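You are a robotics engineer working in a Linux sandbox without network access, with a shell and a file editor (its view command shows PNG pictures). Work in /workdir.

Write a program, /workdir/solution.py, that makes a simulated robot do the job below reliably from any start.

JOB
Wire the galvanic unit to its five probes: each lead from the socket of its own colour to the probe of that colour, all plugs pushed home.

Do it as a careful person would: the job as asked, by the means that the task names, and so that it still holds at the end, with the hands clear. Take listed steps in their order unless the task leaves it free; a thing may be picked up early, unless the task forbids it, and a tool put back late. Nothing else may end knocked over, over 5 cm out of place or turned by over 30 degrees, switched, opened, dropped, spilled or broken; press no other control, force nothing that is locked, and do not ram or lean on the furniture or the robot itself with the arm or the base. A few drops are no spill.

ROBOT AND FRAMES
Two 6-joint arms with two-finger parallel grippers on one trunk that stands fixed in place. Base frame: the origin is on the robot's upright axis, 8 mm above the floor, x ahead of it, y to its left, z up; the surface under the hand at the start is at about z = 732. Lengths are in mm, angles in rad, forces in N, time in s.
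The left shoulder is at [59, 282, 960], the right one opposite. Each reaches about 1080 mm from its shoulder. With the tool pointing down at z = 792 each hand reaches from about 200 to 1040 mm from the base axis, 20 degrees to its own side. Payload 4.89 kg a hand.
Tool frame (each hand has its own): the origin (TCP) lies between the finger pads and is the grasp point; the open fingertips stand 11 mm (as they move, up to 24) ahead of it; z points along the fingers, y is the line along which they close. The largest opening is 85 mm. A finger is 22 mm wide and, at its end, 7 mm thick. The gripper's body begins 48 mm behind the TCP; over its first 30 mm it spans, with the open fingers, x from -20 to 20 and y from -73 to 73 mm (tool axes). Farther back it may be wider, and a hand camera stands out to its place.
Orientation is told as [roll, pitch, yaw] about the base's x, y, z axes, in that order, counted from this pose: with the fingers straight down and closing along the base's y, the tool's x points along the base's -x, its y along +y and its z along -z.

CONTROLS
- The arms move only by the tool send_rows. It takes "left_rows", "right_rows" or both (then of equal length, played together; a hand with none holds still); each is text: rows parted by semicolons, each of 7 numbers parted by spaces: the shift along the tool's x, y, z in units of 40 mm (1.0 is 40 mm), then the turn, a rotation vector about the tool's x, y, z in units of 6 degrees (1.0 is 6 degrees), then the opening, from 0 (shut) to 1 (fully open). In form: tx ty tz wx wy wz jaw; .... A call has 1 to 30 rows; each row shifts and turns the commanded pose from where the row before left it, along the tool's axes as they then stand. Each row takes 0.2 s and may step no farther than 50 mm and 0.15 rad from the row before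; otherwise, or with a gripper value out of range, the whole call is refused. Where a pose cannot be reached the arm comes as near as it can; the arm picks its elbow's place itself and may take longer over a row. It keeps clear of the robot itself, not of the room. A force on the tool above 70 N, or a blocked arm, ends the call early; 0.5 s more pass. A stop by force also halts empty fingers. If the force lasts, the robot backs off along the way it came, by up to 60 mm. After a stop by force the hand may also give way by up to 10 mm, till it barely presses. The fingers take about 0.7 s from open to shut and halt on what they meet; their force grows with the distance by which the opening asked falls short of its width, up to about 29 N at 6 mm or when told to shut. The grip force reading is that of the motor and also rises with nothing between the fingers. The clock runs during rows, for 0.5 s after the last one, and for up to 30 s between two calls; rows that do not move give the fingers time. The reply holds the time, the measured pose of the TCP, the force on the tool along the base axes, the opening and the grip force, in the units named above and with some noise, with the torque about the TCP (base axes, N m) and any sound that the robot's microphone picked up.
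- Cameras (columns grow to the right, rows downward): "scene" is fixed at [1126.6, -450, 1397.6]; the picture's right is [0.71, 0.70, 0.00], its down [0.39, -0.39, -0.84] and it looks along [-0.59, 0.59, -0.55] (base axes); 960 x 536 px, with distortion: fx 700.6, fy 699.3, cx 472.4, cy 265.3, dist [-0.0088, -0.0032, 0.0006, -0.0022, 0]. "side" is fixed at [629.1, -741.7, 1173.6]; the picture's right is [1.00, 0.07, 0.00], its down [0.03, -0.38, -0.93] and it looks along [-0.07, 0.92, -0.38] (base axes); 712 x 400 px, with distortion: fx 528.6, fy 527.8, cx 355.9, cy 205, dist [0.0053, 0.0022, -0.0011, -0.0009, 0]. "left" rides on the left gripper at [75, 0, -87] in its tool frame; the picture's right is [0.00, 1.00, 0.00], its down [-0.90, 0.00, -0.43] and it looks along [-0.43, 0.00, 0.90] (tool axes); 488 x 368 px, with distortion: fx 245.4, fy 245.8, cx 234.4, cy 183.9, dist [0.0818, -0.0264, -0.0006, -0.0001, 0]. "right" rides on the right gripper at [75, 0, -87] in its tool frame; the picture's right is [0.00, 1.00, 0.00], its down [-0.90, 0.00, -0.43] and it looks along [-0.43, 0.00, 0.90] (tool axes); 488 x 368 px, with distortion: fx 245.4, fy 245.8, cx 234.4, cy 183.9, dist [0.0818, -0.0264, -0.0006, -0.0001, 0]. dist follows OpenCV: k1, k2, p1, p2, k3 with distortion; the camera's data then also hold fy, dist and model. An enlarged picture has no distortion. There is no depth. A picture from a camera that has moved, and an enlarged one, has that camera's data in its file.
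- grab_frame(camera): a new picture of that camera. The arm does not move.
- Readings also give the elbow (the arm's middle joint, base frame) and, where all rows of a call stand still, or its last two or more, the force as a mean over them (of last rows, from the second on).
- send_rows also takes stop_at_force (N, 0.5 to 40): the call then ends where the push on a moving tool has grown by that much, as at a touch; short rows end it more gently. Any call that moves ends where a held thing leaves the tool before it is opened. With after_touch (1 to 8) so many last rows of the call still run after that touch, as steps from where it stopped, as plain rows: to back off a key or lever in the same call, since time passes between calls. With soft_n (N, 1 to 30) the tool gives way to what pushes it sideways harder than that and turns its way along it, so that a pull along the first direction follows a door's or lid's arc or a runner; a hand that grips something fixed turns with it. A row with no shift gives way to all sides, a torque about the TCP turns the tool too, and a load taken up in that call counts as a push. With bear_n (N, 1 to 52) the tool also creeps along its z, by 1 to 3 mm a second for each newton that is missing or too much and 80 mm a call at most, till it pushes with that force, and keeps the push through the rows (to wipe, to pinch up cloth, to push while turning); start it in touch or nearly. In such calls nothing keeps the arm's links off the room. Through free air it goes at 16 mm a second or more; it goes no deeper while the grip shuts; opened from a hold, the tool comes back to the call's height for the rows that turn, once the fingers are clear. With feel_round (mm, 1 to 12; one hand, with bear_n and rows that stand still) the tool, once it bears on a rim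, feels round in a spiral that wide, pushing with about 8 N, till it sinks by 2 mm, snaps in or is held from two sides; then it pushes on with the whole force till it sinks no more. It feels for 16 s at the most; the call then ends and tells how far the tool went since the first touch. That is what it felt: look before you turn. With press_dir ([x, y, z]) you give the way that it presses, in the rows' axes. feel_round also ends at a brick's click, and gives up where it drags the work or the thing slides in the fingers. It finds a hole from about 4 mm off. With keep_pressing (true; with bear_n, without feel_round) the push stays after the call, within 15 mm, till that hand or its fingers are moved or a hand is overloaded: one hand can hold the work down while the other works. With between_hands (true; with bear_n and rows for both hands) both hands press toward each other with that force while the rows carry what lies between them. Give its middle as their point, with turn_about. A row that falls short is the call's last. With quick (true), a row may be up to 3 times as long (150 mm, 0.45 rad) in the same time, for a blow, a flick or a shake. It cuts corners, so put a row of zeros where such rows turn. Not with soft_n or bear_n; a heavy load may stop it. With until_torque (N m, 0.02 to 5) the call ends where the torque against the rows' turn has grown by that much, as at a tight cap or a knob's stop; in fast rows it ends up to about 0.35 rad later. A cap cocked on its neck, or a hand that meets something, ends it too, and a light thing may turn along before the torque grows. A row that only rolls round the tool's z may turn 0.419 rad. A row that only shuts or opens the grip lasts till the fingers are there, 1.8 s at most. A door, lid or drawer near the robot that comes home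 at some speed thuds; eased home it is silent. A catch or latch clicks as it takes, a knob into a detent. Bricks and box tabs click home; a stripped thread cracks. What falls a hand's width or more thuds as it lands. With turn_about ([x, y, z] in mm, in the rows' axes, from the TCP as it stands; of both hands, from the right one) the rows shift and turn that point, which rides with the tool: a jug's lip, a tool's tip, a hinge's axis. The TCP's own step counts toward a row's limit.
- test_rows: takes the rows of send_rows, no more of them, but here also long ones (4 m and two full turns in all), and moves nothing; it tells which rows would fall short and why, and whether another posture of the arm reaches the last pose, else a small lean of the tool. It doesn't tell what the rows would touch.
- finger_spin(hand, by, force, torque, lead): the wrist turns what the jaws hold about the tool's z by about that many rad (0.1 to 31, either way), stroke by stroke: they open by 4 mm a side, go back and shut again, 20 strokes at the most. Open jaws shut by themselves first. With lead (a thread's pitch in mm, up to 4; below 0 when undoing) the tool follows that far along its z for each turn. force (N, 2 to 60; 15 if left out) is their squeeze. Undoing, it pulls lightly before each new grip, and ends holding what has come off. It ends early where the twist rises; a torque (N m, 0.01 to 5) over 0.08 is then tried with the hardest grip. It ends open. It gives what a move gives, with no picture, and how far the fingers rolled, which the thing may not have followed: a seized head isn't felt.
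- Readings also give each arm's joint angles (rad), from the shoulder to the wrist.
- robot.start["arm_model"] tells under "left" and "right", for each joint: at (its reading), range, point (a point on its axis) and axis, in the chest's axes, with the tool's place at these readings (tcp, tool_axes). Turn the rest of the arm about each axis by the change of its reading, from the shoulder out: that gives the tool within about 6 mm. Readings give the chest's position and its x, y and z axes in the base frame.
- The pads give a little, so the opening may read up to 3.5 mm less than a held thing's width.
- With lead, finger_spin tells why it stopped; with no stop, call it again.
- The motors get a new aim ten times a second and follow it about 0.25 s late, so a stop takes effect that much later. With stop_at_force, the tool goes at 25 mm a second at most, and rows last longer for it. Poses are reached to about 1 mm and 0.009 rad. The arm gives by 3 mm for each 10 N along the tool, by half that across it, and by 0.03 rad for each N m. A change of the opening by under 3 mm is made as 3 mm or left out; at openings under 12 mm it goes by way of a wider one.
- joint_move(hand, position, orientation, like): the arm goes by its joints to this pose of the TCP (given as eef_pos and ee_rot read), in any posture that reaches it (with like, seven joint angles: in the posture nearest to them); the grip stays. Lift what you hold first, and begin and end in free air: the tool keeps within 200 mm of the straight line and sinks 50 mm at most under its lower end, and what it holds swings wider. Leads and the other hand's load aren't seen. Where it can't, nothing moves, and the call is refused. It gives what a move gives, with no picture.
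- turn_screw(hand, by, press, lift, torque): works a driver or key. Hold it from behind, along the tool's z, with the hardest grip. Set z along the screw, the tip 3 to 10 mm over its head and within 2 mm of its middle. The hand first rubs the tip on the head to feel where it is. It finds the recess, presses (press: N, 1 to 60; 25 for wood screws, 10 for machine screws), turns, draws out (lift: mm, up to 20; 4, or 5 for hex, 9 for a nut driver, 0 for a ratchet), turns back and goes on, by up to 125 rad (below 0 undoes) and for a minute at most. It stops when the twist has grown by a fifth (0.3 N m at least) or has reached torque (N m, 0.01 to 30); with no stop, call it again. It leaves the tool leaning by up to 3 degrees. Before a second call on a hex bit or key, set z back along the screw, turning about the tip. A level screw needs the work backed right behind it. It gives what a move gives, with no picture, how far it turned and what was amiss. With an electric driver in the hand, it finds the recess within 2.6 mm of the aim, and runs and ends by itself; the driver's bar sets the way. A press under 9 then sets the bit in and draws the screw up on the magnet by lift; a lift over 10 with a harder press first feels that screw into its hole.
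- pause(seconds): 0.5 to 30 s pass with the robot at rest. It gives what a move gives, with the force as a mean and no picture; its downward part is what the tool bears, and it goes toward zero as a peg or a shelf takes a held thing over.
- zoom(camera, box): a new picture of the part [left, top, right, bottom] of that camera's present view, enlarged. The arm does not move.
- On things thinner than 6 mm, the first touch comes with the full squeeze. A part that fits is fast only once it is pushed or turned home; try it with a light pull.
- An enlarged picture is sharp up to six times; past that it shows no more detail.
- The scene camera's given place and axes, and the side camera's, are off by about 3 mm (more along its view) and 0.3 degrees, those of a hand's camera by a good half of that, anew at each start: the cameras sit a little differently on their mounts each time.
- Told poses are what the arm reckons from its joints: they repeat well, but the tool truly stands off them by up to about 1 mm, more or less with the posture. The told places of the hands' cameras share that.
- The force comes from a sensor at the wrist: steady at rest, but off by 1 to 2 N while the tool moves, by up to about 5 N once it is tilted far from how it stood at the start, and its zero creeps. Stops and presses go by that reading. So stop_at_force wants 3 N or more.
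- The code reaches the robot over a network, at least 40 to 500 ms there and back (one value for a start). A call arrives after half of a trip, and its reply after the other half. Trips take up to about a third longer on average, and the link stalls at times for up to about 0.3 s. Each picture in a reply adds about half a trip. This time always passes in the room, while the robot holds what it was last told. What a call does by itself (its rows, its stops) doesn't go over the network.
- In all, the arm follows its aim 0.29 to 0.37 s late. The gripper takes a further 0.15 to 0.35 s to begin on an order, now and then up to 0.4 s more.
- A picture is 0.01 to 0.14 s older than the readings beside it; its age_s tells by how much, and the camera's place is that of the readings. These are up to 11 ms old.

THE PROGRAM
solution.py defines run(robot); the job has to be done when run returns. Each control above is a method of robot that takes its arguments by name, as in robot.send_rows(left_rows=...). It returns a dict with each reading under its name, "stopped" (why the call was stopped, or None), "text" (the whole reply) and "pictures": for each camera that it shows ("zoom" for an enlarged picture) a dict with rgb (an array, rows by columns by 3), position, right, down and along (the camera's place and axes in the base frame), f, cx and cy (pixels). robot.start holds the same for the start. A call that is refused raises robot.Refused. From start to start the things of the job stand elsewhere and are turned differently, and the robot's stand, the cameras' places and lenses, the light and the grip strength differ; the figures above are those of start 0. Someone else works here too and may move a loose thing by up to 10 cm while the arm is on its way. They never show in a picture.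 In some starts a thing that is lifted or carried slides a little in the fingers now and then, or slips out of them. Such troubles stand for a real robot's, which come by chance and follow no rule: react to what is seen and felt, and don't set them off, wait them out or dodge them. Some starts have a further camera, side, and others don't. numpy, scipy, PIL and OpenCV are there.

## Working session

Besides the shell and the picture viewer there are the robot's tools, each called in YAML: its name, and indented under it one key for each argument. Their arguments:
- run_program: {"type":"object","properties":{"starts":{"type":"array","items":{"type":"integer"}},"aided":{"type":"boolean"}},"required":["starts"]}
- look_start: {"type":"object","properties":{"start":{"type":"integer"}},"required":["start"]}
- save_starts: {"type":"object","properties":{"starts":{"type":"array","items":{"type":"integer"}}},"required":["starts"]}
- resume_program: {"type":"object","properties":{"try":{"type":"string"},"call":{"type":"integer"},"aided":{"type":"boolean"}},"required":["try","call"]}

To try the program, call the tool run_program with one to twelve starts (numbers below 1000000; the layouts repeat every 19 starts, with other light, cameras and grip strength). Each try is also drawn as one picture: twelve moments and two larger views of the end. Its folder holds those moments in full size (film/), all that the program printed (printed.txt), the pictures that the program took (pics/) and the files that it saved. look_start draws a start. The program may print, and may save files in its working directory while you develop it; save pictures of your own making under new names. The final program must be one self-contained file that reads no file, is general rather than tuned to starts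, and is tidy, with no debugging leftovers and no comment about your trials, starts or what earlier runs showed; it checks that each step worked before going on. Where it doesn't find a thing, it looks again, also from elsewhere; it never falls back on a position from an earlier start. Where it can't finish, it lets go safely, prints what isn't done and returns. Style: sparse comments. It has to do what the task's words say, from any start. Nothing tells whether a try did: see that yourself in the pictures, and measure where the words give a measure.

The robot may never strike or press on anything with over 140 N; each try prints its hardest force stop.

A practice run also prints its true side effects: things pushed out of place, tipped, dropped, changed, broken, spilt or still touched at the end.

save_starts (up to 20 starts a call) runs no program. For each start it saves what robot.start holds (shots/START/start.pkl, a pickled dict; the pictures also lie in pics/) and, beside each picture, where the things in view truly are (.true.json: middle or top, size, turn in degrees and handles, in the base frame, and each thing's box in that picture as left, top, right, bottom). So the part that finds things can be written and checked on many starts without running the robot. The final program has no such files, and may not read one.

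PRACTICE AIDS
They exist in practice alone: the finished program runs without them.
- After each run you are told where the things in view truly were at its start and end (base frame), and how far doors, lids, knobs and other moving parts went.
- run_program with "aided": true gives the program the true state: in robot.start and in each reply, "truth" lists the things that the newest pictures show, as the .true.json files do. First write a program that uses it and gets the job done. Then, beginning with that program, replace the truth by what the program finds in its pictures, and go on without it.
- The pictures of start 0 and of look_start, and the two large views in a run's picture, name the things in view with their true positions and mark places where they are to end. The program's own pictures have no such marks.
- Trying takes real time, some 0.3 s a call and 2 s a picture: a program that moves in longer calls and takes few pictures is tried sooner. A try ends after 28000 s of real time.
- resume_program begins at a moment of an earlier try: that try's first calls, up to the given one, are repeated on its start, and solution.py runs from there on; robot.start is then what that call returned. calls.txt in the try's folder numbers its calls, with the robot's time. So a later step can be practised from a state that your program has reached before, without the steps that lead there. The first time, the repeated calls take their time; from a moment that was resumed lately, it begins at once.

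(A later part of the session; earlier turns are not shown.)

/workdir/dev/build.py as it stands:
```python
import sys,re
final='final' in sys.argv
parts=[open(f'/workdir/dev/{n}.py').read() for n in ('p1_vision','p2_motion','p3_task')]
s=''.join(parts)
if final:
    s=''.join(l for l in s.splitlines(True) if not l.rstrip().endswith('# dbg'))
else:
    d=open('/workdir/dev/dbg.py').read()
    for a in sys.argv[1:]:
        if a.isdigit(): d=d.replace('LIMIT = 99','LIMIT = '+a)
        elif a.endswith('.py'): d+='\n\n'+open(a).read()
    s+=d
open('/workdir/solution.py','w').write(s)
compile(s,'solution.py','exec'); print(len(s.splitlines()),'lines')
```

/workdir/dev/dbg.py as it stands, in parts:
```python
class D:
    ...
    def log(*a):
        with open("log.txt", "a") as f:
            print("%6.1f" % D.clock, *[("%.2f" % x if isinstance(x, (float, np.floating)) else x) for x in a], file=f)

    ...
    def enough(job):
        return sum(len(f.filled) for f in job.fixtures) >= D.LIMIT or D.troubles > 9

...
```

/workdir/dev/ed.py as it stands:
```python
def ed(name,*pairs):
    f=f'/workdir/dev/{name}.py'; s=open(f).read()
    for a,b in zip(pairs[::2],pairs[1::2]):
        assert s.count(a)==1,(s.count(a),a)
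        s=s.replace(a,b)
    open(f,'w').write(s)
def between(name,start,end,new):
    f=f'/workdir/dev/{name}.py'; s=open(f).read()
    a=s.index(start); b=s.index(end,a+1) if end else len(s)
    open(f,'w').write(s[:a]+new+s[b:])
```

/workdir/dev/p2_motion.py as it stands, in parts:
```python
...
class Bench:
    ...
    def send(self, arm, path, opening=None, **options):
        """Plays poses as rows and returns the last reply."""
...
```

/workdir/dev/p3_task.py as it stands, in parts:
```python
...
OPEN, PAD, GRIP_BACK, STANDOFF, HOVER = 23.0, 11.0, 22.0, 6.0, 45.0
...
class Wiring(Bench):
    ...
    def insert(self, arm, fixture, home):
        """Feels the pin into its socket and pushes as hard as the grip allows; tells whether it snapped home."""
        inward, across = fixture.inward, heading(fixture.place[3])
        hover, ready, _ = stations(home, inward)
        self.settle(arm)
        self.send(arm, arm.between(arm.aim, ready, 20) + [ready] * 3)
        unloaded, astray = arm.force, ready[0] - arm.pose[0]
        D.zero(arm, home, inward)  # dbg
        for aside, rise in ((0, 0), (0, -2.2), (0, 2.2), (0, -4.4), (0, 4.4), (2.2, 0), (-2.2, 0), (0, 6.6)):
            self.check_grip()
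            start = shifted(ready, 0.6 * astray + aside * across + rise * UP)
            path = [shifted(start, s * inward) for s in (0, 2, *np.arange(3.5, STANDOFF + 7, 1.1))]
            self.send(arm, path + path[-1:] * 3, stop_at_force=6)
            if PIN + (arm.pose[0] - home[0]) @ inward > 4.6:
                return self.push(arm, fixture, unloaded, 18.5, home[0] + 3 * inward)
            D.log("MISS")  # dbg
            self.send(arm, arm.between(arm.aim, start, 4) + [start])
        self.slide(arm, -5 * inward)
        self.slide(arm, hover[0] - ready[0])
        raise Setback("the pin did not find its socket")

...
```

```bash
cd /workdir; ls runs; for d in runs/014*; do echo $d; grep -E "^ *[0-9.]+ +(\. |MISS|=====)" $d/log.txt | head -24 | cut -c1-170; done
```

```text
002_start0
003_start0
004_start0
004_start10
004_start6
005_start0
005_start10
005_start6
006_start4
007_start0
008_start1
008_start2
008_start3
008_start5
008_start8
008_start9
009_start3
009_start5
010_start20
010_start21
010_start27
010_start28
010_start31
010_start34
014_start27
014_start40
014_start52
014_start72
014_start85
runs/014_start27
  21.9 ===== green unit right
  63.5   . cmd 6.9 at [0.1 5.0 0.3] F [ 1.6 -4.0  1.0] w 12.10 P [-2.3  8.4 40.4] 
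  65.3   . cmd 9.1 at [0.3 6.7 0.4] F [ 1.7 -4.4  0.2] w 12.10 P [-2.3  8.4 40.4] 
  67.1   . cmd 11.3 at [0.1 8.0 0.5] F [ 1.6 -7.8  0.9] w 12.10 P [-2.3  8.5 40.5] 
  68.9   . cmd 13.4 at [0.3 9.1 0.5] F [  0.7 -10.6   2.6] w 12.10 P [-2.2  8.6 40.4] 
  70.7   . cmd 15.6 at [ 0.2 10.6  0.6] F [  1.0 -11.6   0.2] w 12.10 P [-2.3  8.7 40.6] 
  72.5   . cmd 17.8 at [ 0.3 13.5  0.7] F [  0.7 -11.4   0.7] w 12.10 P [-2.2  8.7 40.5]  heard: snap
  74.3   . cmd 20.4 at [ 0.3 13.8  0.7] F [  0.5 -16.9   0.5] w 12.10 P [-2.2  9.0 40.7] 
  76.0   . cmd 15.8 at [ 0.5 13.7  0.4] F [-1.0 -5.1  1.2] w 12.10 P [-2.1  8.3 40.2] 
  77.4   . cmd 15.8 at [ 0.9 14.9 -0.1] F [-0.3 -2.5  1.3] w 22.60 P [-2.2  8.1 40.2] 
  81.2 ===== green probe left
 132.3   . cmd 6.8 at [0.1 4.9 0.3] F [-0.9 -5.2  1.9] w 11.70 P [-12.9  -1.5  47.5] STOP
 134.1   . cmd 7.1 at [-0.0  6.3  0.6] F [-1.0 -2.8 -0.4] w 11.70 P [-12.9  -1.5  47.6] 
 135.9   . cmd 9.3 at [-0.3  8.4  0.9] F [-0.4 -4.1 -1.5] w 11.70 P [-12.8  -1.4  47.6] 
 137.7   . cmd 11.5 at [-0.0  9.1  1.0] F [-0.4 -7.5 -2.1] w 11.70 P [-12.8  -1.3  47.6] 
 139.5   . cmd 13.7 at [ 0.2 10.1  1.2] F [ -0.6 -10.9  -0.6] w 11.70 P [-12.6  -1.2  47.6] 
 141.3   . cmd 15.9 at [ 0.2 13.0  1.2] F [ 0.4 -9.7 -0.7] w 11.70 P [-12.6  -1.3  47.6] 
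 143.1   . cmd 18.1 at [ 0.1 14.7  1.0] F [ -0.6 -12.4   0.2] w 11.70 P [-12.4  -1.0  47.7]  heard: snap
 144.8   . cmd 20.7 at [ 0.0 14.9  1.1] F [  1.6 -19.4  -1.4] w 11.70 P [-12.6  -0.8  48.0] 
 146.6   . cmd 16.5 at [ 0.1 14.8  0.8] F [-0.1 -8.1 -1.7] w 11.70 P [-12.5  -1.2  47.8] 
 148.2   . cmd 15.6 at [ 0.0 14.8  0.8] F [-0.4 -4.6 -1.2] w 11.70 P [-12.5  -1.3  47.7] 
 150.4   . cmd 15.6 at [ 0.1 15.1  1.0] F [ 0.1 -0.1  0.2] w 22.20 P [-12.3  -1.4  47.6] 
 154.2 ===== blue probe left
 200.7   . cmd 6.1 at [-0.0  4.7  0.2] F [ 1.3 -4.4  1.2] w 12.10 P [-13.5  -1.5  48.6] 
runs/014_start40
  35.9 ===== green unit right
  74.7   . cmd 6.8 at [-0.4  3.5  0.7] F [ 1.4  1.1 -0.7] w 12.20 P [ 8.8 -1.6 39.5] STOP
  74.7 MISS
  76.3   . cmd -5.5 at [-0.2 -5.8  0.3] F [ 0.3  0.2 -0.5] w 12.20 P [ 9.1 -1.6 39.6] 
  78.6   . cmd 6.8 at [-0.6 -0.8 -1.9] F [ 0.4 -2.6 -0.1] w 12.20 P [ 8.9 -1.5 39.6] STOP
  78.6 MISS
  79.9   . cmd -5.5 at [-0.3 -5.3 -2.0] F [ 0.3 -0.2 -0.4] w 12.20 P [ 9.1 -1.7 39.4] 
  82.1   . cmd 6.8 at [ 0.3 -0.3  2.4] F [-1.4 -2.1 -0.8] w 12.20 P [ 9.3 -1.1 39.9] STOP
  82.1 MISS
  83.4   . cmd -5.5 at [-0.1 -5.2  2.1] F [-0.1  0.3 -0.9] w 12.20 P [ 8.8 -1.5 39.3] 
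  85.5   . cmd 6.8 at [-0.5 -1.0 -3.6] F [-0.1 -2.3  0.1] w 12.20 P [ 9.1 -1.2 39.7] STOP
  85.5 MISS
  86.8   . cmd -5.5 at [ 0.5 -5.4 -4.8] F [-0.4  0.0 -0.5] w 12.20 P [ 8.8 -1.8 39.4] 
  89.0   . cmd 6.8 at [-0.1 -0.7  4.0] F [-0.6 -2.3 -0.2] w 12.20 P [ 9.0 -2.0 39.5] STOP
  89.0 MISS
  90.3   . cmd -5.5 at [ 0.4 -4.9  4.9] F [-0.3  0.1 -0.3] w 12.20 P [ 8.8 -1.3 39.7] 
  92.5   . cmd 6.8 at [ 3.1 -0.6  0.7] F [ 0.6 -2.6  0.0] w 12.20 P [ 8.9 -1.3 39.3] STOP
  92.5 MISS
  93.8   . cmd -5.5 at [ 1.7 -5.3 -0.0] F [ 0.5  0.0 -0.8] w 12.20 P [ 8.6 -1.6 39.3] 
  95.9   . cmd 6.8 at [-2.7 -0.6 -0.4] F [ 0.4 -2.4  0.1] w 12.20 P [ 9.1 -1.1 39.8] STOP
  95.9 MISS
  97.2   . cmd -5.5 at [-2.0 -4.8  0.3] F [ 0.1  0.2 -0.7] w 12.20 P [ 8.7 -1.3 39.8] 
  99.5   . cmd 6.8 at [ 0.3 -1.0  7.0] F [ 0.7 -3.0 -0.6] w 12.20 P [ 8.9 -1.1 39.6] STOP
  99.5 MISS
runs/014_start52
  22.2 ===== green unit left
  65.8   . cmd 6.4 at [0.4 4.4 0.4] F [-0.3 -6.2 -0.1] w 12.00 P [-9.6  4.2 39.6] STOP
  65.8 MISS
  67.8   . cmd -5.9 at [ 0.1 -5.2 -0.1] F [ 0.2  1.0 -0.1] w 11.60 P [-9.4  3.2 39.5] 
  70.2   . cmd 6.4 at [ 0.5 -0.3 -2.6] F [ 0.4 -2.9  0.9] w 11.60 P [-9.5  3.4 39.4] STOP
  70.2 MISS
  71.8   . cmd -5.9 at [-0.6 -5.6 -2.8] F [ 0.1  0.3 -0.6] w 11.60 P [-10.0   4.3  39.5] 
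  74.2   . cmd 6.4 at [ 0.4 -0.3  2.3] F [-0.5  0.4  0.3] w 11.60 P [-9.8  4.6 39.8] STOP
  74.2 MISS
  75.8   . cmd -5.9 at [-0.4 -5.9  1.6] F [-0.7  0.3  0.3] w 11.60 P [-9.7  3.5 40.1] 
  78.3   . cmd 6.4 at [-0.3 -0.2 -4.5] F [ 0.4 -1.7 -0.1] w 11.60 P [-9.8  5.5 39.9] STOP
  78.3 MISS
  79.9   . cmd -5.9 at [-0.1 -5.9 -5.5] F [0.2 0.3 0.2] w 11.60 P [-9.8  4.4 38.9] 
  82.5   . cmd 6.4 at [-0.0 -0.4  3.7] F [-1.1 -2.0  0.5] w 11.60 P [-9.7  5.0 39.0] STOP
  82.5 MISS
  84.0   . cmd -5.9 at [-0.5 -5.4  4.2] F [-0.1 -0.1  0.0] w 11.60 P [-10.4   5.5  40.1] 
  86.6   . cmd 6.4 at [ 1.7  0.4 -0.3] F [-2.4 -1.8  0.8] w 11.60 P [-9.6  2.9 39.0] STOP
  86.6 MISS
  88.1   . cmd -5.9 at [ 2.4 -6.0  0.2] F [ 1.0  0.6 -0.2] w 11.60 P [-8.9  2.6 39.4] 
  90.7   . cmd 6.4 at [-1.2 -0.0 -0.5] F [ 0.0 -0.6  0.5] w 11.60 P [-10.0   3.5  39.2] STOP
  90.7 MISS
  92.3   . cmd -5.9 at [-2.7 -5.8  0.1] F [ 0.7  0.9 -0.1] w 11.60 P [-9.8  3.8 39.7] 
  94.8   . cmd 6.4 at [-0.2 -0.1  7.2] F [-0.2 -2.9  0.4] w 11.60 P [-9.7  3.6 40.2] STOP
  94.8 MISS
runs/014_start72
  31.1 ===== green unit right
  75.7   . cmd 6.7 at [ 0.2  2.6 -0.0] F [1.5 3.3 0.3] w 11.60 P [ 7.8  0.7 40.8] STOP
  75.7 MISS
  77.7   . cmd -5.6 at [-0.4 -6.7  0.8] F [ 0.3  0.4 -0.2] w 11.90 P [10.3  1.2 39.0] 
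  79.9   . cmd 6.7 at [-0.6 -3.1 -1.3] F [ 0.7 -1.7  0.8] w 11.60 P [10.3  1.0 39.5] STOP
  79.9 MISS
  81.3   . cmd -5.6 at [ 0.3 -5.5 -2.2] F [-0.1 -0.2 -0.3] w 11.60 P [10.6  0.4 39.3] 
  83.4   . cmd 6.7 at [ 0.3 -3.8  3.2] F [-0.8 -2.0 -0.2] w 11.60 P [10.5  0.7 39.5] STOP
  83.4 MISS
  84.8   . cmd -5.6 at [ 0.2 -5.2  1.8] F [ 0.1 -0.1 -0.1] w 11.60 P [10.4  0.6 39.3] 
  86.8   . cmd 6.7 at [-0.4 -3.9 -4.2] F [ 0.2 -2.9 -0.7] w 11.60 P [10.5  0.6 39.5] STOP
  86.8 MISS
  88.2   . cmd -5.6 at [ 0.3 -5.4 -4.5] F [ 0.4  0.3 -0.2] w 11.60 P [10.3  0.5 39.5] 
  90.2   . cmd 6.7 at [-0.3 -3.7  5.0] F [ 0.1 -2.8 -1.0] w 11.60 P [10.4  0.8 39.3] STOP
  90.2 MISS
  91.6   . cmd -5.6 at [ 0.5 -5.4  5.0] F [-0.2 -0.4 -0.6] w 11.60 P [10.0  0.6 39.2] 
  93.5   . cmd 6.7 at [ 3.2 -3.6  0.8] F [-0.0 -2.6  0.1] w 11.60 P [10.4  0.4 39.1] STOP
  93.5 MISS
  94.8   . cmd -5.6 at [ 1.8 -5.0 -0.4] F [ 0.3 -0.3 -0.4] w 11.60 P [10.0  0.8 39.2] 
  96.9   . cmd 6.7 at [-2.7 -3.9  0.1] F [ 0.4 -1.9  0.2] w 11.60 P [ 7.1  0.5 38.8] STOP
  96.9 MISS
  98.3   . cmd -5.6 at [-2.1 -4.2 -0.1] F [ 0.0  0.1 -0.3] w 11.60 P [ 7.4  0.6 39.0] 
 100.2   . cmd 6.7 at [ 0.2 -3.6  7.3] F [ 0.5 -2.7 -0.4] w 11.60 P [ 7.5  0.6 39.0] STOP
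 100.2 MISS
runs/014_start85
  17.9 ===== green unit left
  55.9   . cmd 6.9 at [-0.4  5.7  0.1] F [ 0.1 -3.4  1.3] w 11.90 P [-6.6  4.9 40.1] 
  57.5   . cmd 9.1 at [-0.1  7.2  0.3] F [-1.8 -4.2  0.9] w 11.90 P [-6.4  4.9 40.1] 
  59.1   . cmd 11.3 at [0.0 8.9 0.2] F [-1.6 -7.5 -0.0] w 11.90 P [-6.5  5.2 40.2] 
  60.8   . cmd 13.4 at [-0.4  9.9  0.4] F [ 1.3 -9.2 -1.0] w 11.90 P [-6.8  5.3 40.3] 
  62.4   . cmd 15.7 at [-0.1 12.5  0.3] F [-1.2 -9.2 -0.4] w 11.90 P [-6.6  5.2 40.3]  heard: snap
  64.0   . cmd 18.2 at [-0.4 13.9  0.4] F [  0.5 -11.5  -1.2] w 11.90 P [-6.8  5.3 40.4] 
  65.7   . cmd 15.5 at [-0.3 13.8  0.3] F [-2.5 -5.6  0.1] w 11.90 P [-6.6  5.0 40.2] 
  67.8   . cmd 15.5 at [-0.1 13.9  0.1] F [ 0.4 -1.1 -0.7] w 22.40 P [-6.7  4.8 40.2] 
  71.2 ===== green probe left
 116.5   . cmd 6.3 at [0.4 4.3 0.5] F [-1.4 -5.3  2.3] w 11.90 P [-9.7  5.6 48.9] STOP
 116.5 MISS
 118.1   . cmd -6.0 at [ 0.1 -6.1  0.1] F [ 0.1  0.2 -0.0] w 11.90 P [-9.2  5.4 48.9] 
 120.6   . cmd 6.3 at [ 0.2  0.8 -2.1] F [-0.5 -2.2  0.6] w 11.90 P [-9.6  5.4 48.7] STOP
 120.6 MISS
 121.8   . cmd -6.0 at [-0.4 -6.1 -2.1] F [0.5 0.1 0.3] w 11.90 P [-9.4  5.6 48.6] 
 124.3   . cmd 6.3 at [0.3 0.6 2.9] F [-0.4 -2.7  0.1] w 11.90 P [-9.0  5.5 49.0] STOP
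 124.3 MISS
 125.5   . cmd -6.0 at [-1.1 -6.0  2.9] F [-0.1 -0.3  0.3] w 11.90 P [-9.4  5.2 48.8] 
 128.0   . cmd 6.3 at [-0.1  0.5 -4.2] F [-0.5 -2.5 -0.0] w 11.90 P [-10.2   5.4  48.9] STOP
 128.0 MISS
 129.3   . cmd -6.0 at [-0.9 -6.0 -4.4] F [-0.4 -0.0  0.6] w 11.90 P [-9.4  5.3 48.8] 
 131.7   . cmd 6.3 at [-0.1  0.2  4.9] F [-0.7 -2.8  0.2] w 11.90 P [-9.8  5.5 49.0] STOP
 131.7 MISS
```

```bash
cd /workdir; cat > /tmp/fd.py <<'E'
import re,glob,numpy as np
import cv2
im=np.full((700,1100,3),255,np.uint8)
X=lambda d:int(250+d*45); Y=lambda f:int(650-f*20)
for d in range(-5,18): cv2.line(im,(X(d),0),(X(d),700),(220,220,220)); cv2.putText(im,str(d),(X(d),690),0,0.5,(0,0,0))
for f in range(0,35,5): cv2.line(im,(0,Y(f)),(1100,Y(f)),(220,220,220)); cv2.putText(im,str(f),(5,Y(f)),0,0.5,(0,0,0))
rng=np.random.default_rng(0)
for d in sorted(glob.glob('runs/009*')+glob.glob('runs/010*')+glob.glob('runs/014*')):
    col=tuple(int(x) for x in rng.integers(0,200,3)); seq=[]; behind=False
    for l in open(d+'/log.txt'):
        if '=====' in l: seq=[]; behind=False
        if 'BEHIND' in l: behind=True
        if 'MISS' in l: seq=[]
        if '  . cmd' in l and not behind:
            V=[[float(x) for x in v.split()] for v in re.findall(r'\[([-\d. ]+)\]',l)]
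            c=float(l.split()[3])
            if c<0: continue
            p=(X(V[0][1]),Y(-V[1][1]))
            if seq and c<seq[-1][0]: behind=True; continue
            cv2.circle(im,p,3,col,-1)
            if seq: cv2.line(im,seq[-1][1],p,col,1)
            seq.append((c,p))
cv2.imwrite('/tmp/m.png',im)
E
python3 /tmp/fd.py
```

```text
(no output)
```

View /tmp/m.png

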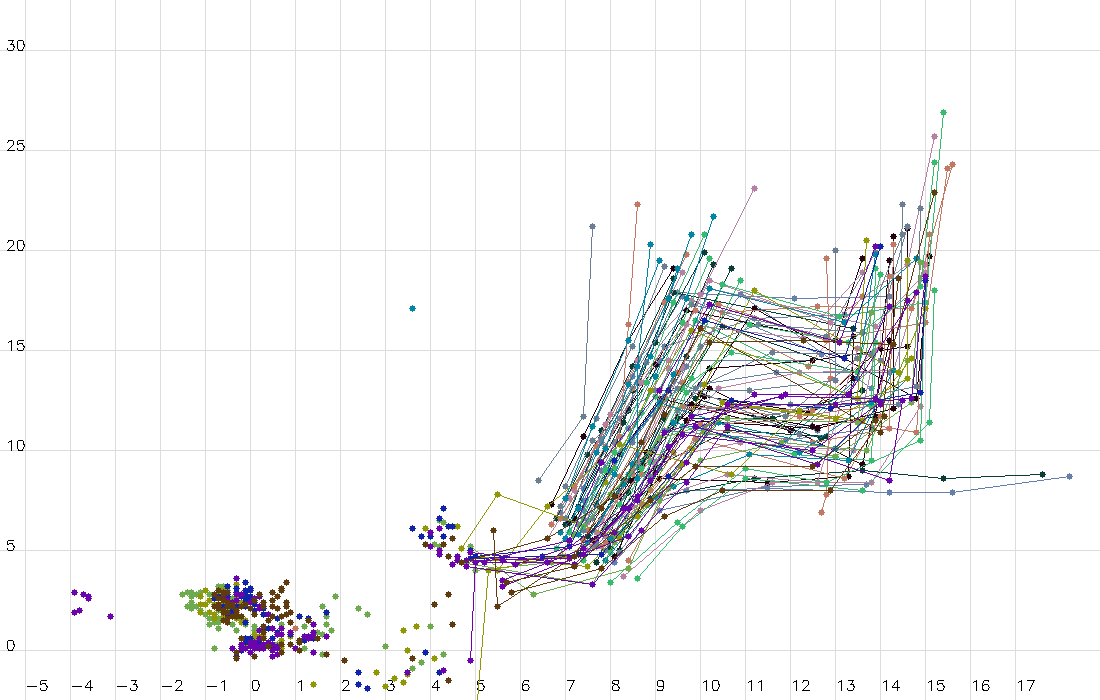

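```bash
cd /workdir/dev; python3 - <<'E'
from ed import *
ed('p3_task',"((0, 0), (0, -2.2), (0, 2.2), (0, -4.4), (0, 4.4), (2.2, 0), (-2.2, 0), (0, 6.6))","((0, 0), (0, -2), (0, 2), (2, 0), (-2, 0), (0, -4), (0, 4))",
"np.arange(3.5, STANDOFF + 7, 1.1))]","np.arange(3.5, STANDOFF + 9, 1.1))]",
"self.send(arm, path + path[-1:] * 3, stop_at_force=6)","self.send(arm, path + path[-1:] * 3, stop_at_force=12)",
"@ inward > 4.6:","@ inward > 3.7:")
ed('dbg',"D.troubles > 9","D.troubles > 6")
E
cd ..; python3 dev/build.py; python3 dev/summ.py runs/014_start40 | cut -c1-260; ls runs/014_start40 | head -80
```

```text
1505 lines
## runs/014_start40
  36 gre u R t5 s0.34 [0.4 0.2 1.5] e2.1 r-10 MISS MISS MISS MISS MISS MISS MISS MISS |d3.5 F3 (1,-1) no !!pin did not find its socket
 120 gre u R !!green plug does not lie free on the 
 132 gre u R fetch right back 14 tilt 20 by [ -4.7 -13.9   0.0] 0.00
 158 gre u R crowd64 fetch right back 6 tilt 0 by [14.6  2.5  0.0] 0.00
 182 gre u R crowd72 fetch right back 6 tilt 0 by [-12.4   0.5   0.0] 0.00
 206 gre p L crowd36 fetch right back 14 tilt 0 by [ 301.8 -108.9    0.0] 0.00
 253 gre p L crowd180 fetch left back 14 tilt 0 by [-60.2   1.2   0.0] 0.00
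 288 gre p L crowd200 fetch left back 14 tilt 0 by [-18.6 -17.8   0.0] 30.00
 323 gre p L crowd212 fetch left back 14 tilt 0 by [60.9 -1.1  0.0] 0.00
 356 gre p L crowd296 fetch left back 29 tilt 0 by [66.4  6.5  0.0] 0.00
 388 blu p L t5 s0.31 [-0.5  0.0 -1.3] e-1.4 r0 |d14.6 F20 (0,-0) ok
 445 blu u R t5 s0.35 [2.0 0.4 1.8] e1.8 r-10 MISS MISS MISS MISS MISS MISS MISS MISS |d3.7 F2 (1,0) no !!pin did not find its socket
 529 blu u R t5 s0.35 [1.4 0.3 2.0] e1.9 r-10 MISS MISS MISS MISS MISS MISS MISS MISS |d3.0 F3 (0,2) no !!pin did not find its socket
 610 blu u R t5 s0.35 [2.0 0.4 1.4] e2.0 r-10 MISS MISS MISS MISS MISS MISS MISS MISS |d3.5 F3 (1,1) no !!pin did not find its socket
 692 blu u R t5 s0.34 [0.7 0.3 1.3] e1.9 r-10 MISS MISS MISS MISS MISS MISS MISS MISS |d4.1 F3 (1,1) no !!pin did not find its socket
 774 blu u R t5 s0.35 [1.8 0.4 1.5] e2.0 r-10 MISS MISS MISS MISS MISS MISS MISS MISS |d3.5 F3 (-0,0) no !!pin did not find its socket
 856 red u R t15 s0.38 [-0.6  0.6 -0.4] e0.8 r20 |d10.7 F12 (-1,0) ok
 904 red p L crowd176 fetch left back 29 tilt 0 by [-49.0  40.8  -0.0] 0.00
 942 red p L t5 s0.34 [-0.3  0.1 -1.1] e-0.2 r15 |d13.6 F15 (-0,-0) ok
 994 bla p L t5 s0.33 [ 0.4  0.2 -1.4] e-0.3 r0 |d14.4 F18 (2,-1) ok
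1055 bla u R fetch right back 14 tilt 20 by [189.3   8.8   0.0] 0.00
1089 bla u R crowd12 edges0.85 t0 s0.32 [0.7 0.5 1.4] e2.6 r-30 MISS MISS MISS MISS MISS MISS MISS MISS |d3.5 F3 (1,0) no !!pin did not find its socket
1174 bla u R crowd24 t0 s0.32 [0.7 0.2 1.0] e2.7 r-30 MISS MISS MISS MISS MISS MISS MISS MISS |d4.6 F6 (-0,1) no !!pin did not find its socket
1259 bla u R crowd20 t0 s0.31 [0.9 0.3 1.1] e2.6 r-30 MISS MISS MISS MISS MISS MISS |d13.5 F20 (-1,-2) ok
1341 yel u R fetch left back 14 tilt 50 by [131.6 114.1  -0.0] 0.00
1384 yel u R crowd40 !!yellow plug does not lie free on the
calls.txt
d001_probe.jpg
d001probe.pkl
d002_unit.jpg
d002unit.pkl
d003_probe.jpg
d003probe.pkl
d004_unit.jpg
d004unit.pkl
d005_unit.jpg
d005unit.pkl
d006_overview.jpg
d006overview.pkl
d007_hover.jpg
d007hover.pkl
d008_unit.jpg
d008unit.pkl
d009_unit.jpg
d009unit.pkl
d010_held.jpg
d010held.pkl
d011_trouble.jpg
d012_unit.jpg
d012unit.pkl
d013_overview.jpg
d013overview.pkl
d014_hover.jpg
d014hover.pkl
d015_trouble.jpg
d016_unit.jpg
d016unit.pkl
d017_overview.jpg
d017overview.pkl
d018_unit.jpg
d018unit.pkl
d019_hover.jpg
d019hover.pkl
d020_hover.jpg
d020hover.pkl
d021_unit.jpg
d021unit.pkl
d022_overview.jpg
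d022overview.pkl
d023_unit.jpg
d023unit.pkl
d024_hover.jpg
d024hover.pkl
d025_unit.jpg
d025unit.pkl
d026_overview.jpg
d026overview.pkl
d027_unit.jpg
d027unit.pkl
d028_hover.jpg
d028hover.pkl
d029_unit.jpg
d029unit.pkl
d030_overview.jpg
d030overview.pkl
d031_probe.jpg
d031probe.pkl
d032_hover.jpg
d032hover.pkl
d033_probe.jpg
d033probe.pkl
d034_overview.jpg
d034overview.pkl
d035_hover.jpg
d035hover.pkl
d036_probe.jpg
d036probe.pkl
d037_overview.jpg
d037overview.pkl
d038_hover.jpg
d038hover.pkl
d039_probe.jpg
d039probe.pkl
d040_overview.jpg
d040overview.pkl
d041_hover.jpg
```

run_program:
  starts: [59,46]

```text
start 59: the program ran to its end; ended at 1064 s after 575 calls; force stops 0; side effects: none; picture: runs/015_start59/film.png
truly, at the start (base frame, mm): yellow lead middle [807.0, 136.0, 752.0]; yellow plug middle [989.0, -27.0, 756.0], turned 47.0 degrees; yellow plug middle [626.0, 299.0, 756.0], turned -131.0 degrees; black lead middle [845.0, 58.0, 752.0]; black plug middle [1027.0, -104.0, 756.0], turned -109.0 degrees; black plug middle [664.0, 222.0, 756.0], turned 41.0 degrees; red lead middle [763.0, 87.0, 752.0]; red plug middle [946.0, -75.0, 756.0], turned -131.0 degrees; red plug middle [583.0, 251.0, 756.0], turned 47.0 degrees; blue lead middle [801.0, 9.0, 752.0]; blue plug middle [983.0, -154.0, 756.0], turned 47.0 degrees; blue plug middle [620.0, 172.0, 756.0], turned -131.0 degrees; green lead middle [719.0, 38.0, 752.0]; green plug middle [902.0, -124.0, 756.0], turned -109.0 degrees; green plug middle [539.0, 202.0, 756.0], turned 41.0 degrees; galvanic unit middle [785.0, -173.0, 801.0], turned 138.0 degrees
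truly, at the end (base frame, mm): yellow lead middle [758.0, 16.0, 785.0]; yellow plug middle [861.0, -164.0, 790.0], turned -44.0 degrees; yellow plug middle [572.0, 105.0, 789.0], turned -42.0 degrees; black lead middle [766.0, 90.0, 766.0]; black plug middle [762.0, -67.0, 790.0], turned 139.0 degrees; black plug middle [605.0, 74.0, 790.0], turned 109.0 degrees; red lead middle [826.0, -13.0, 766.0]; red plug middle [894.0, -196.0, 790.0], turned -45.0 degrees; red plug middle [640.0, 44.0, 790.0], turned 137.0 degrees; blue lead middle [727.0, 76.0, 765.0]; blue plug middle [795.0, -99.0, 790.0], turned 138.0 degrees; blue plug middle [537.0, 136.0, 790.0], turned 109.0 degrees; green lead middle [793.0, 41.0, 766.0]; green plug middle [828.0, -132.0, 790.0], turned 145.0 degrees; green plug middle [674.0, 13.0, 790.0], turned 138.0 degrees; probe holder middle [561.0, 25.0, 777.0], turned 138.0 degrees
the pin did not find its socket
All plugs are home.

start 46: the program ran to its end; ended at 744 s after 458 calls; force stops 0; side effects: none; picture: runs/015_start46/film.png
truly, at the start (base frame, mm): yellow lead middle [879.0, 4.0, 748.0]; yellow plug middle [701.0, -163.0, 752.0], turned -48.0 degrees; yellow plug middle [1058.0, 169.0, 752.0], turned 134.0 degrees; black lead middle [798.0, -27.0, 748.0]; black plug middle [621.0, -194.0, 752.0], turned 156.0 degrees; black plug middle [978.0, 138.0, 752.0], turned -54.0 degrees; red lead middle [834.0, 52.0, 748.0]; red plug middle [657.0, -116.0, 752.0], turned 134.0 degrees; red plug middle [1015.0, 216.0, 752.0], turned -48.0 degrees; blue lead middle [753.0, 22.0, 748.0]; blue plug middle [575.0, -145.0, 752.0], turned -48.0 degrees; blue plug middle [932.0, 187.0, 752.0], turned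 134.0 degrees; green lead middle [789.0, 100.0, 748.0]; green plug middle [612.0, -67.0, 752.0], turned 156.0 degrees; green plug middle [969.0, 265.0, 752.0], turned -54.0 degrees; galvanic unit middle [573.0, 54.0, 797.0], turned 43.0 degrees
truly, at the end (base frame, mm): yellow lead middle [773.0, 60.0, 778.0]; yellow plug middle [584.0, -24.0, 785.0], turned -137.0 degrees; yellow plug middle [871.0, 243.0, 786.0], turned -142.0 degrees; black lead middle [843.0, 53.0, 762.0]; black plug middle [685.0, 69.0, 785.0], turned 44.0 degrees; black plug middle [837.0, 211.0, 785.0], turned 41.0 degrees; red lead middle [737.0, -3.0, 762.0]; red plug middle [550.0, -56.0, 785.0], turned -142.0 degrees; red plug middle [804.0, 180.0, 785.0], turned 42.0 degrees; blue lead middle [832.0, 88.0, 761.0]; blue plug middle [651.0, 38.0, 785.0], turned 56.0 degrees; blue plug middle [905.0, 274.0, 785.0], turned 30.0 degrees; green lead middle [789.0, 28.0, 762.0]; green plug middle [618.0, 7.0, 785.0], turned -138.0 degrees; green plug middle [770.0, 149.0, 785.0], turned 42.0 degrees; galvanic unit middle [574.0, 54.0, 797.0], turned 43.0 degrees
the blue plug does not lie free on the tray
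All plugs are home.
```

```bash
cd /workdir; python3 dev/summ.py runs/015_start* | cut -c1-260
```

```text
## runs/015_start46
  22 gre u R t5 s0.37 [0.2 2.7 0.5] e0.5 r5 |d12.0 F16 (0,-1) ok
  76 gre p L t5 s0.30 [-0.2  0.2 -1.3] e0.9 r15 |d10.8 F20 (1,-1) no BEHIND |d10.1 F21 (-0,-0) ok
 157 blu p L t5 s0.33 [-0.3  0.5  0.2] e0.5 r0 |d14.3 F21 (0,-2) ok
 221 blu u R !!blue plug does not lie free on the t
 234 blu u R fetch right back 14 tilt 0 by [-9.3 -8.0  0.0] 0.00
 262 blu u R t5 s0.38 [ 2.1  2.9 -0.0] e0.6 r5 |d13.5 F14 (-1,0) ok
 318 red u R t5 s0.38 [2.3 2.6 0.9] e1.2 r-5 |d12.6 F13 (0,1) ok
 377 red p L t5 s0.31 [ 0.0  0.0 -0.2] e0.7 r20 |d14.6 F20 (2,0) ok
 432 bla p L t10 s0.33 [ 1.0  0.3 -3.2] e1.4 r10 |d13.1 F17 (1,-1) ok
 493 bla u R t5 s0.35 [0.3 2.4 0.5] e0.8 r5 |d13.4 F17 (0,-1) ok
 555 yel u R t5 s0.36 [ 2.5  2.5 -1.8] e0.3 r5 |d12.0 F22 (0,-1) no BEHIND |d9.7 F23 (-0,-0) ok
 634 yel p L fetch left back 14 tilt 30 by [-10.2  54.0   0.0] 0.00
 668 yel p L t10 s0.34 [ 0.9  0.3 -0.2] e1.5 r5 |d14.2 F18 (0,0) ok  SEAT -0.0 0.0 0.0 0.1 0.0  SEAT 0.1 0.1 0.2 0.1 0.2
## runs/015_start59
  22 gre u R fetch right back 14 tilt 10 by [  5.7 -13.3   0.0] 0.00
  56 gre u R t5 s0.38 [1.5 1.5 1.7] e0.3 r-10 |d12.2 F20 (-1,-1) ok
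 117 gre p L t5 s0.31 [-1.0 -0.3  1.0] e0.1 r15 |d13.5 F14 (1,-0) ok
 178 blu p L t5 s0.31 [-1.5 -0.6 -0.1] e-1.0 r0 |d14.1 F17 (-1,-0) ok
 239 blu u R t5 s0.37 [1.3 1.6 1.3] e0.1 r-10 |d13.3 F20 (-2,-0) ok
 301 red u R t10 s0.37 [-0.3  1.8  1.9] e0.1 r10 |d12.2 F19 (-0,0) no BEHIND |d22.4 F28 (-0,2) ok
 398 red p L t5 s0.31 [-0.8 -0.1  0.9] e0.1 r15 |d14.7 F20 (-1,-1) ok
 467 bla p L t5 s0.36 [ 1.5 -0.5 -0.2] e0.1 r0 |d13.9 F19 (-1,1) ok
 538 bla u R fetch right back 14 tilt 40 by [174.3  14.4   0.0] 0.00
 594 bla u L crowd4 t5 s0.34 [-0.3 -0.5 -0.3] e-0.7 r5 |d9.3 F18 (1,0) no BEHIND |d10.9 F24 (-1,-0) ok
 691 yel u R fetch left back 14 tilt 30 by [ 31.1 107.6  -0.0] 30.00
 737 yel u R t15 s0.38 [-0.9  1.3 -3.3] e-1.5 r15 MISS MISS MISS MISS MISS MISS MISS |d0.7 F3 (-0,-0) no !!pin did not find its socket
 841 yel u R t15 s0.33 [-0.5  1.2 -3.8] e-1.1 r15 MISS MISS |d13.1 F18 (-0,-1) ok
 916 yel p L t5 s0.35 [ 1.7 -0.4 -1.3] e-0.6 r0 MISS |d11.0 F21 (1,-1) no BEHIND |d10.8 F18 (0,2) ok  SEAT 0.2 0.3 0.4 0.3 0.3  SEAT 0.0 0.0 0.1 -0.1 0.1
```

View /workdir/runs/015_start59/film.png

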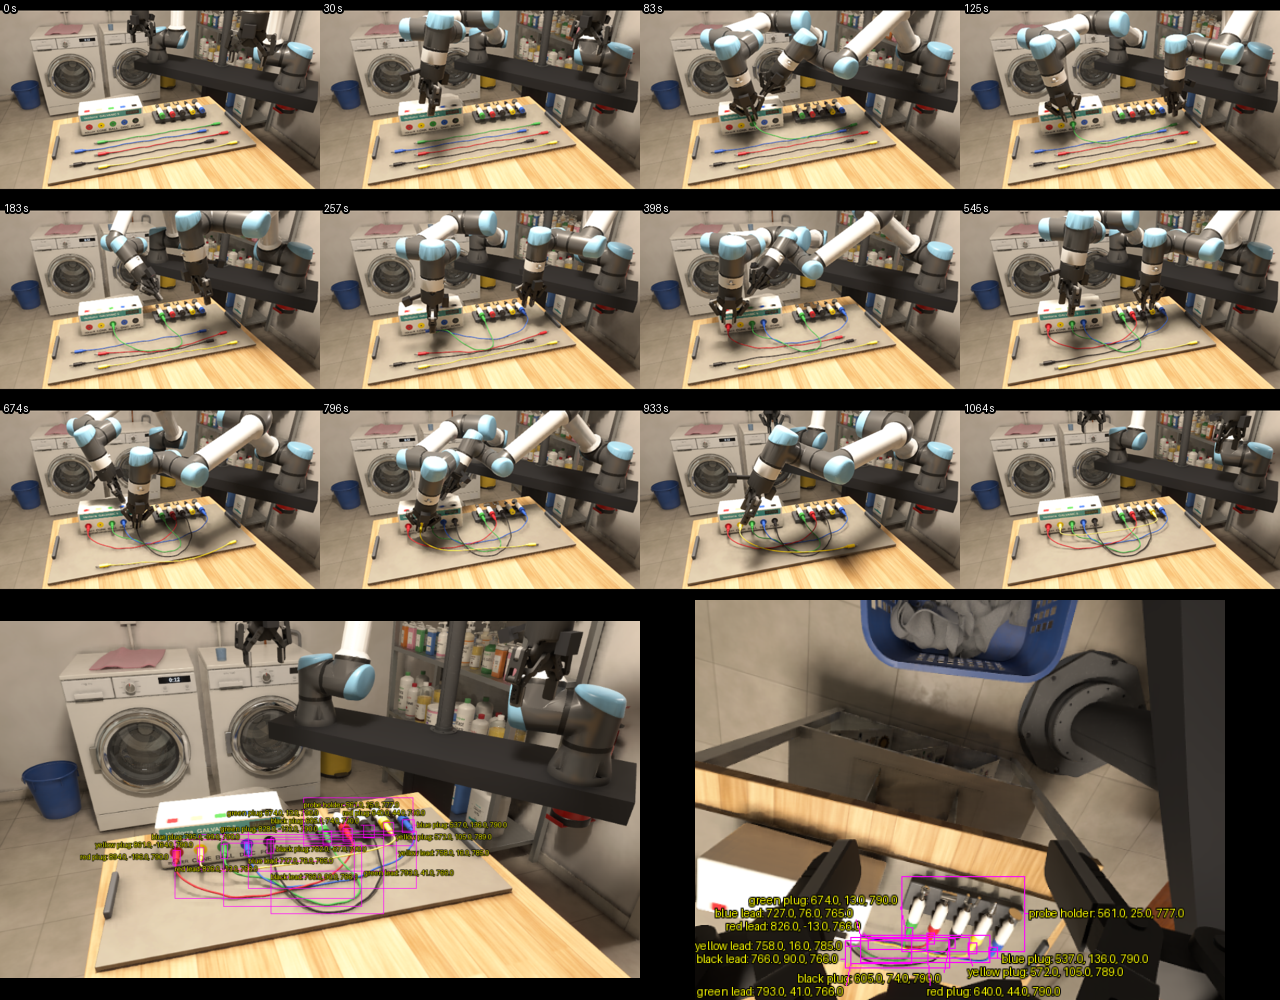

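```bash
cd /workdir; awk '$1>340 && $1<398' runs/015_start59/log.txt | cut -c1-190; echo; awk '$1>737 && $1<812' runs/015_start59/log.txt | cut -c1-190;  echo; awk '$1>841 && $1<916' runs/015_start59/log.txt | grep -v ' - ' | cut -c1-190
```

```text
 340.2   - l 10 [ 755.4 -185.5  873.2] err [-0.9  0.2 -0.3] F [-1.6  3.0 31.1] w 0.00 
 340.2 d037 fix unit [ 819.6 -132.8  749.9] 137.93 sup 2.37 2.50 moved [0.0 0.0 0.1] eye [-70.4  13.0 205.4]
 340.2 NOTE d038 t10 s0.37 [-0.3  1.8  1.9] e0.1
 340.2 NOTE roll 10
 344.7   - r 7 [ 917.1 -159.2  810.8] err [0.1 0.0 0.1] F [ 0.1 -0.7  0.0] w 11.90 
 348.8   . cmd 8.6 at [-0.0  6.7  0.1] F [-1.5 -7.6 -1.6] w 11.90 P [ 3.6 -1.8 41.4] 
 350.7   . cmd 10.7 at [-0.0  7.4  0.2] F [ -1.2 -10.8  -0.5] w 11.90 P [ 3.4 -1.6 41.4] 
 352.6   . cmd 12.9 at [0.3 8.5 0.8] F [ -2.7 -15.3  -0.7] w 11.90 P [ 3.5 -1.3 41.5] 
 354.6   . cmd 15.1 at [0.7 9.5 1.9] F [ -1.7 -18.2  -0.2] w 11.90 P [ 3.3 -1.2 41.5] 
 356.5   . cmd 17.3 at [ 0.5 10.9  2.4] F [ -0.6 -18.9   1.1] w 11.90 P [ 3.2 -1.1 41.4] 
 358.7   . cmd 12.7 at [ 0.4 10.7  2.2] F [-0.8 -7.9  0.1] w 11.90 P [ 3.3 -1.5 41.3] 
 360.4   . cmd 11.7 at [ 0.4 10.7  2.1] F [-1.3 -5.3  1.0] w 11.90 P [ 3.3 -1.6 41.2] 
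 362.0   . cmd 11.7 at [ 0.2 12.2  1.2] F [-0.3 -1.8  0.4] w 23.50 P [ 3.3 -1.7 41.2] 
 364.0   . cmd -12.0 at [ -0.1 -11.5   0.1] F [-0.1  0.5 -0.1] w 23.50 P [ 3.4 -1.7 41.2] 
 364.0 NOTE BEHIND
 365.5   . cmd 5.0 at [0.4 5.2 0.1] F [ 0.2 -1.4 -0.2] w 6.50 P [ 3.2 -1.7 41.2] 
 367.4   . cmd 7.2 at [0.6 5.3 0.4] F [ 1.0 -8.3 -0.3] w 6.50 P [ 3.2 -1.4 41.3] 
 369.3   . cmd 9.4 at [0.8 5.5 0.6] F [ -0.7 -14.7  -0.2] w 6.50 P [ 3.3 -1.2 41.4] 
 371.3   . cmd 11.6 at [0.9 5.7 0.8] F [ -1.7 -22.0  -0.2] w 6.50 P [ 3.4 -0.9 41.6] 
 373.3   . cmd 13.8 at [0.5 7.5 0.7] F [ -1.8 -23.4  -0.3] w 6.50 P [ 3.3  0.1 41.4] 
 375.2   . cmd 16.0 at [-0.3  9.5  0.5] F [ -4.5 -23.3   0.0] w 6.80 P [ 3.7  1.4 41.5] 
 377.0   . cmd 16.8 at [-0.4  9.7  0.6] F [ -3.3 -25.6   0.2] w 6.80 P [ 3.7  1.7 41.7] 
 378.9   . cmd 19.0 at [-1.7 12.3  0.7] F [ -4.3 -24.2  -0.2] w 6.80 P [ 4.1  3.2 41.6] 
 380.6   . cmd 19.9 at [-1.8 12.3  0.7] F [ -1.4 -25.6  -0.3] w 6.80 P [ 3.8  3.3 41.4] 
 382.6   . cmd 22.1 at [-2.3 14.8  0.6] F [ -3.4 -26.2  -0.2] w 6.80 P [ 4.4  4.1 41.7] 
 384.5   . cmd 24.2 at [-2.8 16.1  0.6] F [ -3.0 -28.5  -0.3] w 6.80 P [ 4.4  5.0 41.9] 
 386.4   . cmd 26.4 at [-2.9 22.4  3.7] F [ -0.1 -15.7   2.1] w 0.00 P [ 3.8  5.4 41.2]  heard: snap
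 388.4   . cmd 29.0 at [-3.0 23.2  3.6] F [  0.6 -18.5   1.7] w 0.00 P [ 3.8  5.5 41.3] 
 390.3   . cmd 24.9 at [-2.5 23.3  4.7] F [-0.5 -9.0 -0.1] w 0.00 P [ 4.1  5.2 41.2] 
 392.1   . cmd 24.0 at [-2.4 23.2  4.7] F [-0.3 -5.7 -0.5] w 0.00 P [ 4.0  5.1 41.2] 
 393.6   . cmd 24.0 at [-2.3 24.8  5.0] F [ 0.1 -2.2 -0.6] w 22.70 P [ 4.0  5.0 41.2] 
 395.5   - r 4 [ 918.0 -149.3  864.6] err [-1.7 -0.1  0.1] F [ 0.1 -1.0 -0.8] w 22.70 
 397.9   - l 7 [ 754.5 -185.3  927.9] err [  2.1   0.2 -24.8] F [-0.4 -0.2 -0.3] w 0.00 
 397.9 ===== red probe left

 737.4   - l 4 [868.8 -38.3 837.5] err [ 0.3  0.0 -0.0] F [1.4 1.2 1.2] w 23.50 
 737.4 ===== yellow unit right
 742.0   - l 17 [ 446.3  316.5 1080.2] err [-0.6 -1.3  0.4] F [ 0.5 -0.1 -0.5] w 23.50 
 746.2   - r 15 [ 887.5 -107.6  936.4] err [-0.6  1.2  0.3] F [-0.4 -0.3 -0.2] w 85.30 
 746.2 d070 fix unit [ 820.2 -140.2  747.6] 135.61 sup 3.10 3.68 moved [ 0.1  0.5 -2.6] eye [ 18.8 -94.9 293.3]
 746.2 d071 fix probe [ 864.9 -159.9  750.1] 135.65 sup 1.59 1.86 moved [-0.7 -3.2 -0.1] eye [ 64.5 -77.7 290.8]
 746.2 d072 overview [885.1 -96.3 756.1] 283.33 s 1.50
 746.2 crowding 0 at [-15.9 -76.3   5.9] 147.49
 753.7   - r 25 [871.0 -54.8 836.9] err [-0.9  1.2  0.1] F [ 1.0 -0.8  0.2] w 23.20 
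 753.7 d073 hover [881.9 -97.0 756.1] 283.47 s 1.50
 755.7   - r 2 [872.2 -65.7 795.9] err [-0.4  1.1 -0.0] F [0.7 0.1 0.3] w 23.20 
 759.3   - r 25 [874.4 -70.4 760.9] err [-0.7  0.9 15.6] F [0.9 0.2 0.7] w 23.20 STOP
 759.3 touch right 749.75 level 750.17
 760.5   - r 1 [874.4 -70.4 777.2] err [-0.6  0.9 -0.6] F [0.6 0.3 0.0] w 23.20 
 762.0   - r 1 [874.4 -70.4 777.2] err [-0.7  0.9 -0.5] F [ 0.7  0.1 -0.0] w 11.90 
 763.7   - r 4 [866.4 -53.0 847.2] err [-0.6  0.8 -0.8] F [ 0.7 -0.1 -1.1] w 11.90 
 767.2   - r 10 [ 883.6 -133.4  854.7] err [-0.3  0.3  0.1] F [ 0.1  0.5 -0.8] w 11.90 
 767.2 d074 fix unit [ 819.2 -138.6  748.7] 135.57 sup 3.27 3.29 moved [ 2.0  0.0 -1.4] eye [-15.5   0.8 206.7]
 775.4   - l 30 [ 696.9 -110.3  918.7] err [-0.2 -0.8 -0.6] F [-0.2  0.4 -1.0] w 0.00 
 777.4   - l 5 [ 724.4 -157.0  901.0] err [-0.8 -0.8  0.1] F [-0.3  0.5 -0.8] w 0.00 
 778.5   - l 1 [ 724.4 -157.0  886.0] err [-0.8 -0.8 -0.7] F [-0.8  0.9 -0.7] w 0.00 
 781.2   - l 11 [ 724.4 -157.0  866.0] err [-0.7 -0.9  9.3] F [-0.4  1.0  0.5] w 0.00 STOP
 781.2 press left [ 54.4  79.9 125.9] z [-0.5 -0.3 -0.8] met -0.68
 784.1   - l 10 [ 724.4 -157.0  875.3] err [-1.5 -0.5 -0.4] F [-5.2  4.4 30.7] w 0.00 
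 784.1 d075 fix unit [ 819.0 -138.7  748.6] 135.60 sup 3.31 3.42 moved [-0.3  0.6 -1.5] eye [-14.7   1.2 207.6]
 784.1 NOTE d076 t15 s0.38 [-0.9  1.3 -3.3] e-1.5
 784.1 NOTE roll 15
 788.6   - r 7 [ 882.2 -134.0  808.1] err [0.8 0.2 0.0] F [ 0.3 -0.0 -0.5] w 11.60 
 791.4   . cmd 8.9 at [ 0.0 -0.6  0.2] F [-0.1 -2.8  0.8] w 11.90 P [ 7.7  1.8 39.1] STOP
 791.4 MISS
 792.9   . cmd -5.6 at [ 0.1 -5.6 -1.2] F [0.0 0.7 0.0] w 11.90 P [ 7.1  1.9 38.8] 
 795.7   . cmd 8.9 at [ 0.2 -0.6 -1.8] F [ 0.3 -2.5  0.3] w 11.90 P [ 7.9  1.3 39.4] STOP
 795.7 MISS
 797.3   . cmd -5.6 at [-0.1 -5.7 -3.6] F [-0.3  0.7  0.3] w 11.90 P [ 7.7  1.6 39.4] 
 800.0   . cmd 8.9 at [ 0.7 -0.6  1.7] F [ 0.4 -2.0  0.6] w 11.60 P [ 7.6  0.9 39.6] STOP
 800.0 MISS
 801.5   . cmd -5.6 at [-0.2 -5.4  0.8] F [-0.2  0.5 -0.3] w 11.60 P [ 7.4  1.1 38.8] 
 804.3   . cmd 8.9 at [ 1.8 -0.5  0.0] F [-0.0 -2.4  0.3] w 11.90 P [ 7.5  1.2 39.1] STOP
 804.3 MISS
 806.2   . cmd -5.6 at [ 2.0 -5.1 -0.5] F [0.2 0.2 0.0] w 11.90 P [ 8.3  1.7 39.4] 
 809.1   . cmd 8.9 at [-1.8 -0.2  0.8] F [ 0.5 -2.7 -0.1] w 11.60 P [ 8.0  1.3 39.4] STOP
 809.1 MISS
 810.6   . cmd -5.6 at [-2.0 -5.2 -1.5] F [0.5 0.5 0.0] w 11.60 P [ 7.6  0.8 39.2] 

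 847.3 d078 fix probe [ 864.0 -162.5  744.9] 136.03 sup 1.28 1.36 moved [-1.8 -0.7 -5.2] eye [ 114.1 -113.3  295.4]
 847.3 d079 overview [881.7 -96.4 756.0] 275.51 s 1.50
 847.3 crowding 0 at [-15.6 -73.6   5.9] 139.91
 854.4 d080 hover [878.9 -97.7 756.0] 276.68 s 1.50
 860.0 touch right 749.55 level 750.12
 867.5 d081 fix unit [ 819.4 -138.8  748.7] 135.57 sup 3.35 3.50 moved [-0.8  0.3 -1.3] eye [-13.7   1.0 206.7]
 877.7 press left [ 15.7  79.2 121.7] z [-0.8 -0.2 -0.6] met 1.03
 880.7 d082 fix unit [ 819.2 -138.7  748.8] 135.57 sup 3.41 3.50 moved [-0.1  0.4 -1.1] eye [-12.3   1.2 207.7]
 880.7 NOTE d083 t15 s0.33 [-0.5  1.2 -3.8] e-1.1
 880.7 NOTE roll 15
 887.8   . cmd 8.7 at [ 0.2 -0.6  0.2] F [ 0.7 -2.9  0.2] w 11.90 P [ 4.9 -2.0 39.6] STOP
 887.8 MISS
 889.3   . cmd -5.8 at [ 0.1 -5.5 -0.7] F [-0.3  0.3  0.3] w 11.90 P [ 5.2 -1.7 40.2] 
 892.0   . cmd 8.7 at [ 0.0 -0.4 -1.4] F [ 0.3 -2.4  0.3] w 11.90 P [ 5.3 -1.8 40.2] STOP
 892.0 MISS
 893.6   . cmd -5.8 at [-0.4 -5.3 -3.0] F [0.1 0.1 0.2] w 11.90 P [ 4.6 -2.0 39.9] 
 897.7   . cmd 8.7 at [-0.2  7.3  1.9] F [ 1.4 -6.6  0.6] w 11.60 P [ 4.7 -1.7 39.9] 
 899.7   . cmd 10.9 at [-0.1  8.4  2.1] F [  0.3 -10.1   0.9] w 11.60 P [ 4.7 -1.5 40.0] 
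 901.6   . cmd 13.1 at [ 0.0 10.3  1.8] F [ -0.2 -11.2  -0.2] w 11.60 P [ 4.8 -1.5 40.0] 
 903.5   . cmd 15.3 at [-0.1 13.1  2.0] F [ -0.4 -10.8  -1.1] w 11.60 P [ 4.8 -1.4 40.0]  heard: snap
 905.4   . cmd 17.9 at [ 0.0 13.6  2.1] F [ -2.1 -18.5  -1.3] w 11.60 P [ 4.9 -1.0 40.2] 
 907.4   . cmd 14.8 at [-0.1 13.4  2.0] F [ 0.8 -9.1 -0.7] w 11.60 P [ 4.7 -1.5 39.9] 
 909.1   . cmd 14.0 at [-0.2 13.3  2.0] F [ 1.7 -6.1  0.2] w 11.60 P [ 4.6 -1.6 39.8] 
 910.8   . cmd 13.7 at [-0.2 13.3  2.0] F [ 1.5 -6.4  0.2] w 11.60 P [ 4.6 -1.6 39.9] 
 912.3   . cmd 13.7 at [-0.7 14.5  0.9] F [ 0.8 -1.9  0.1] w 22.70 P [ 4.6 -1.7 39.8] 
```

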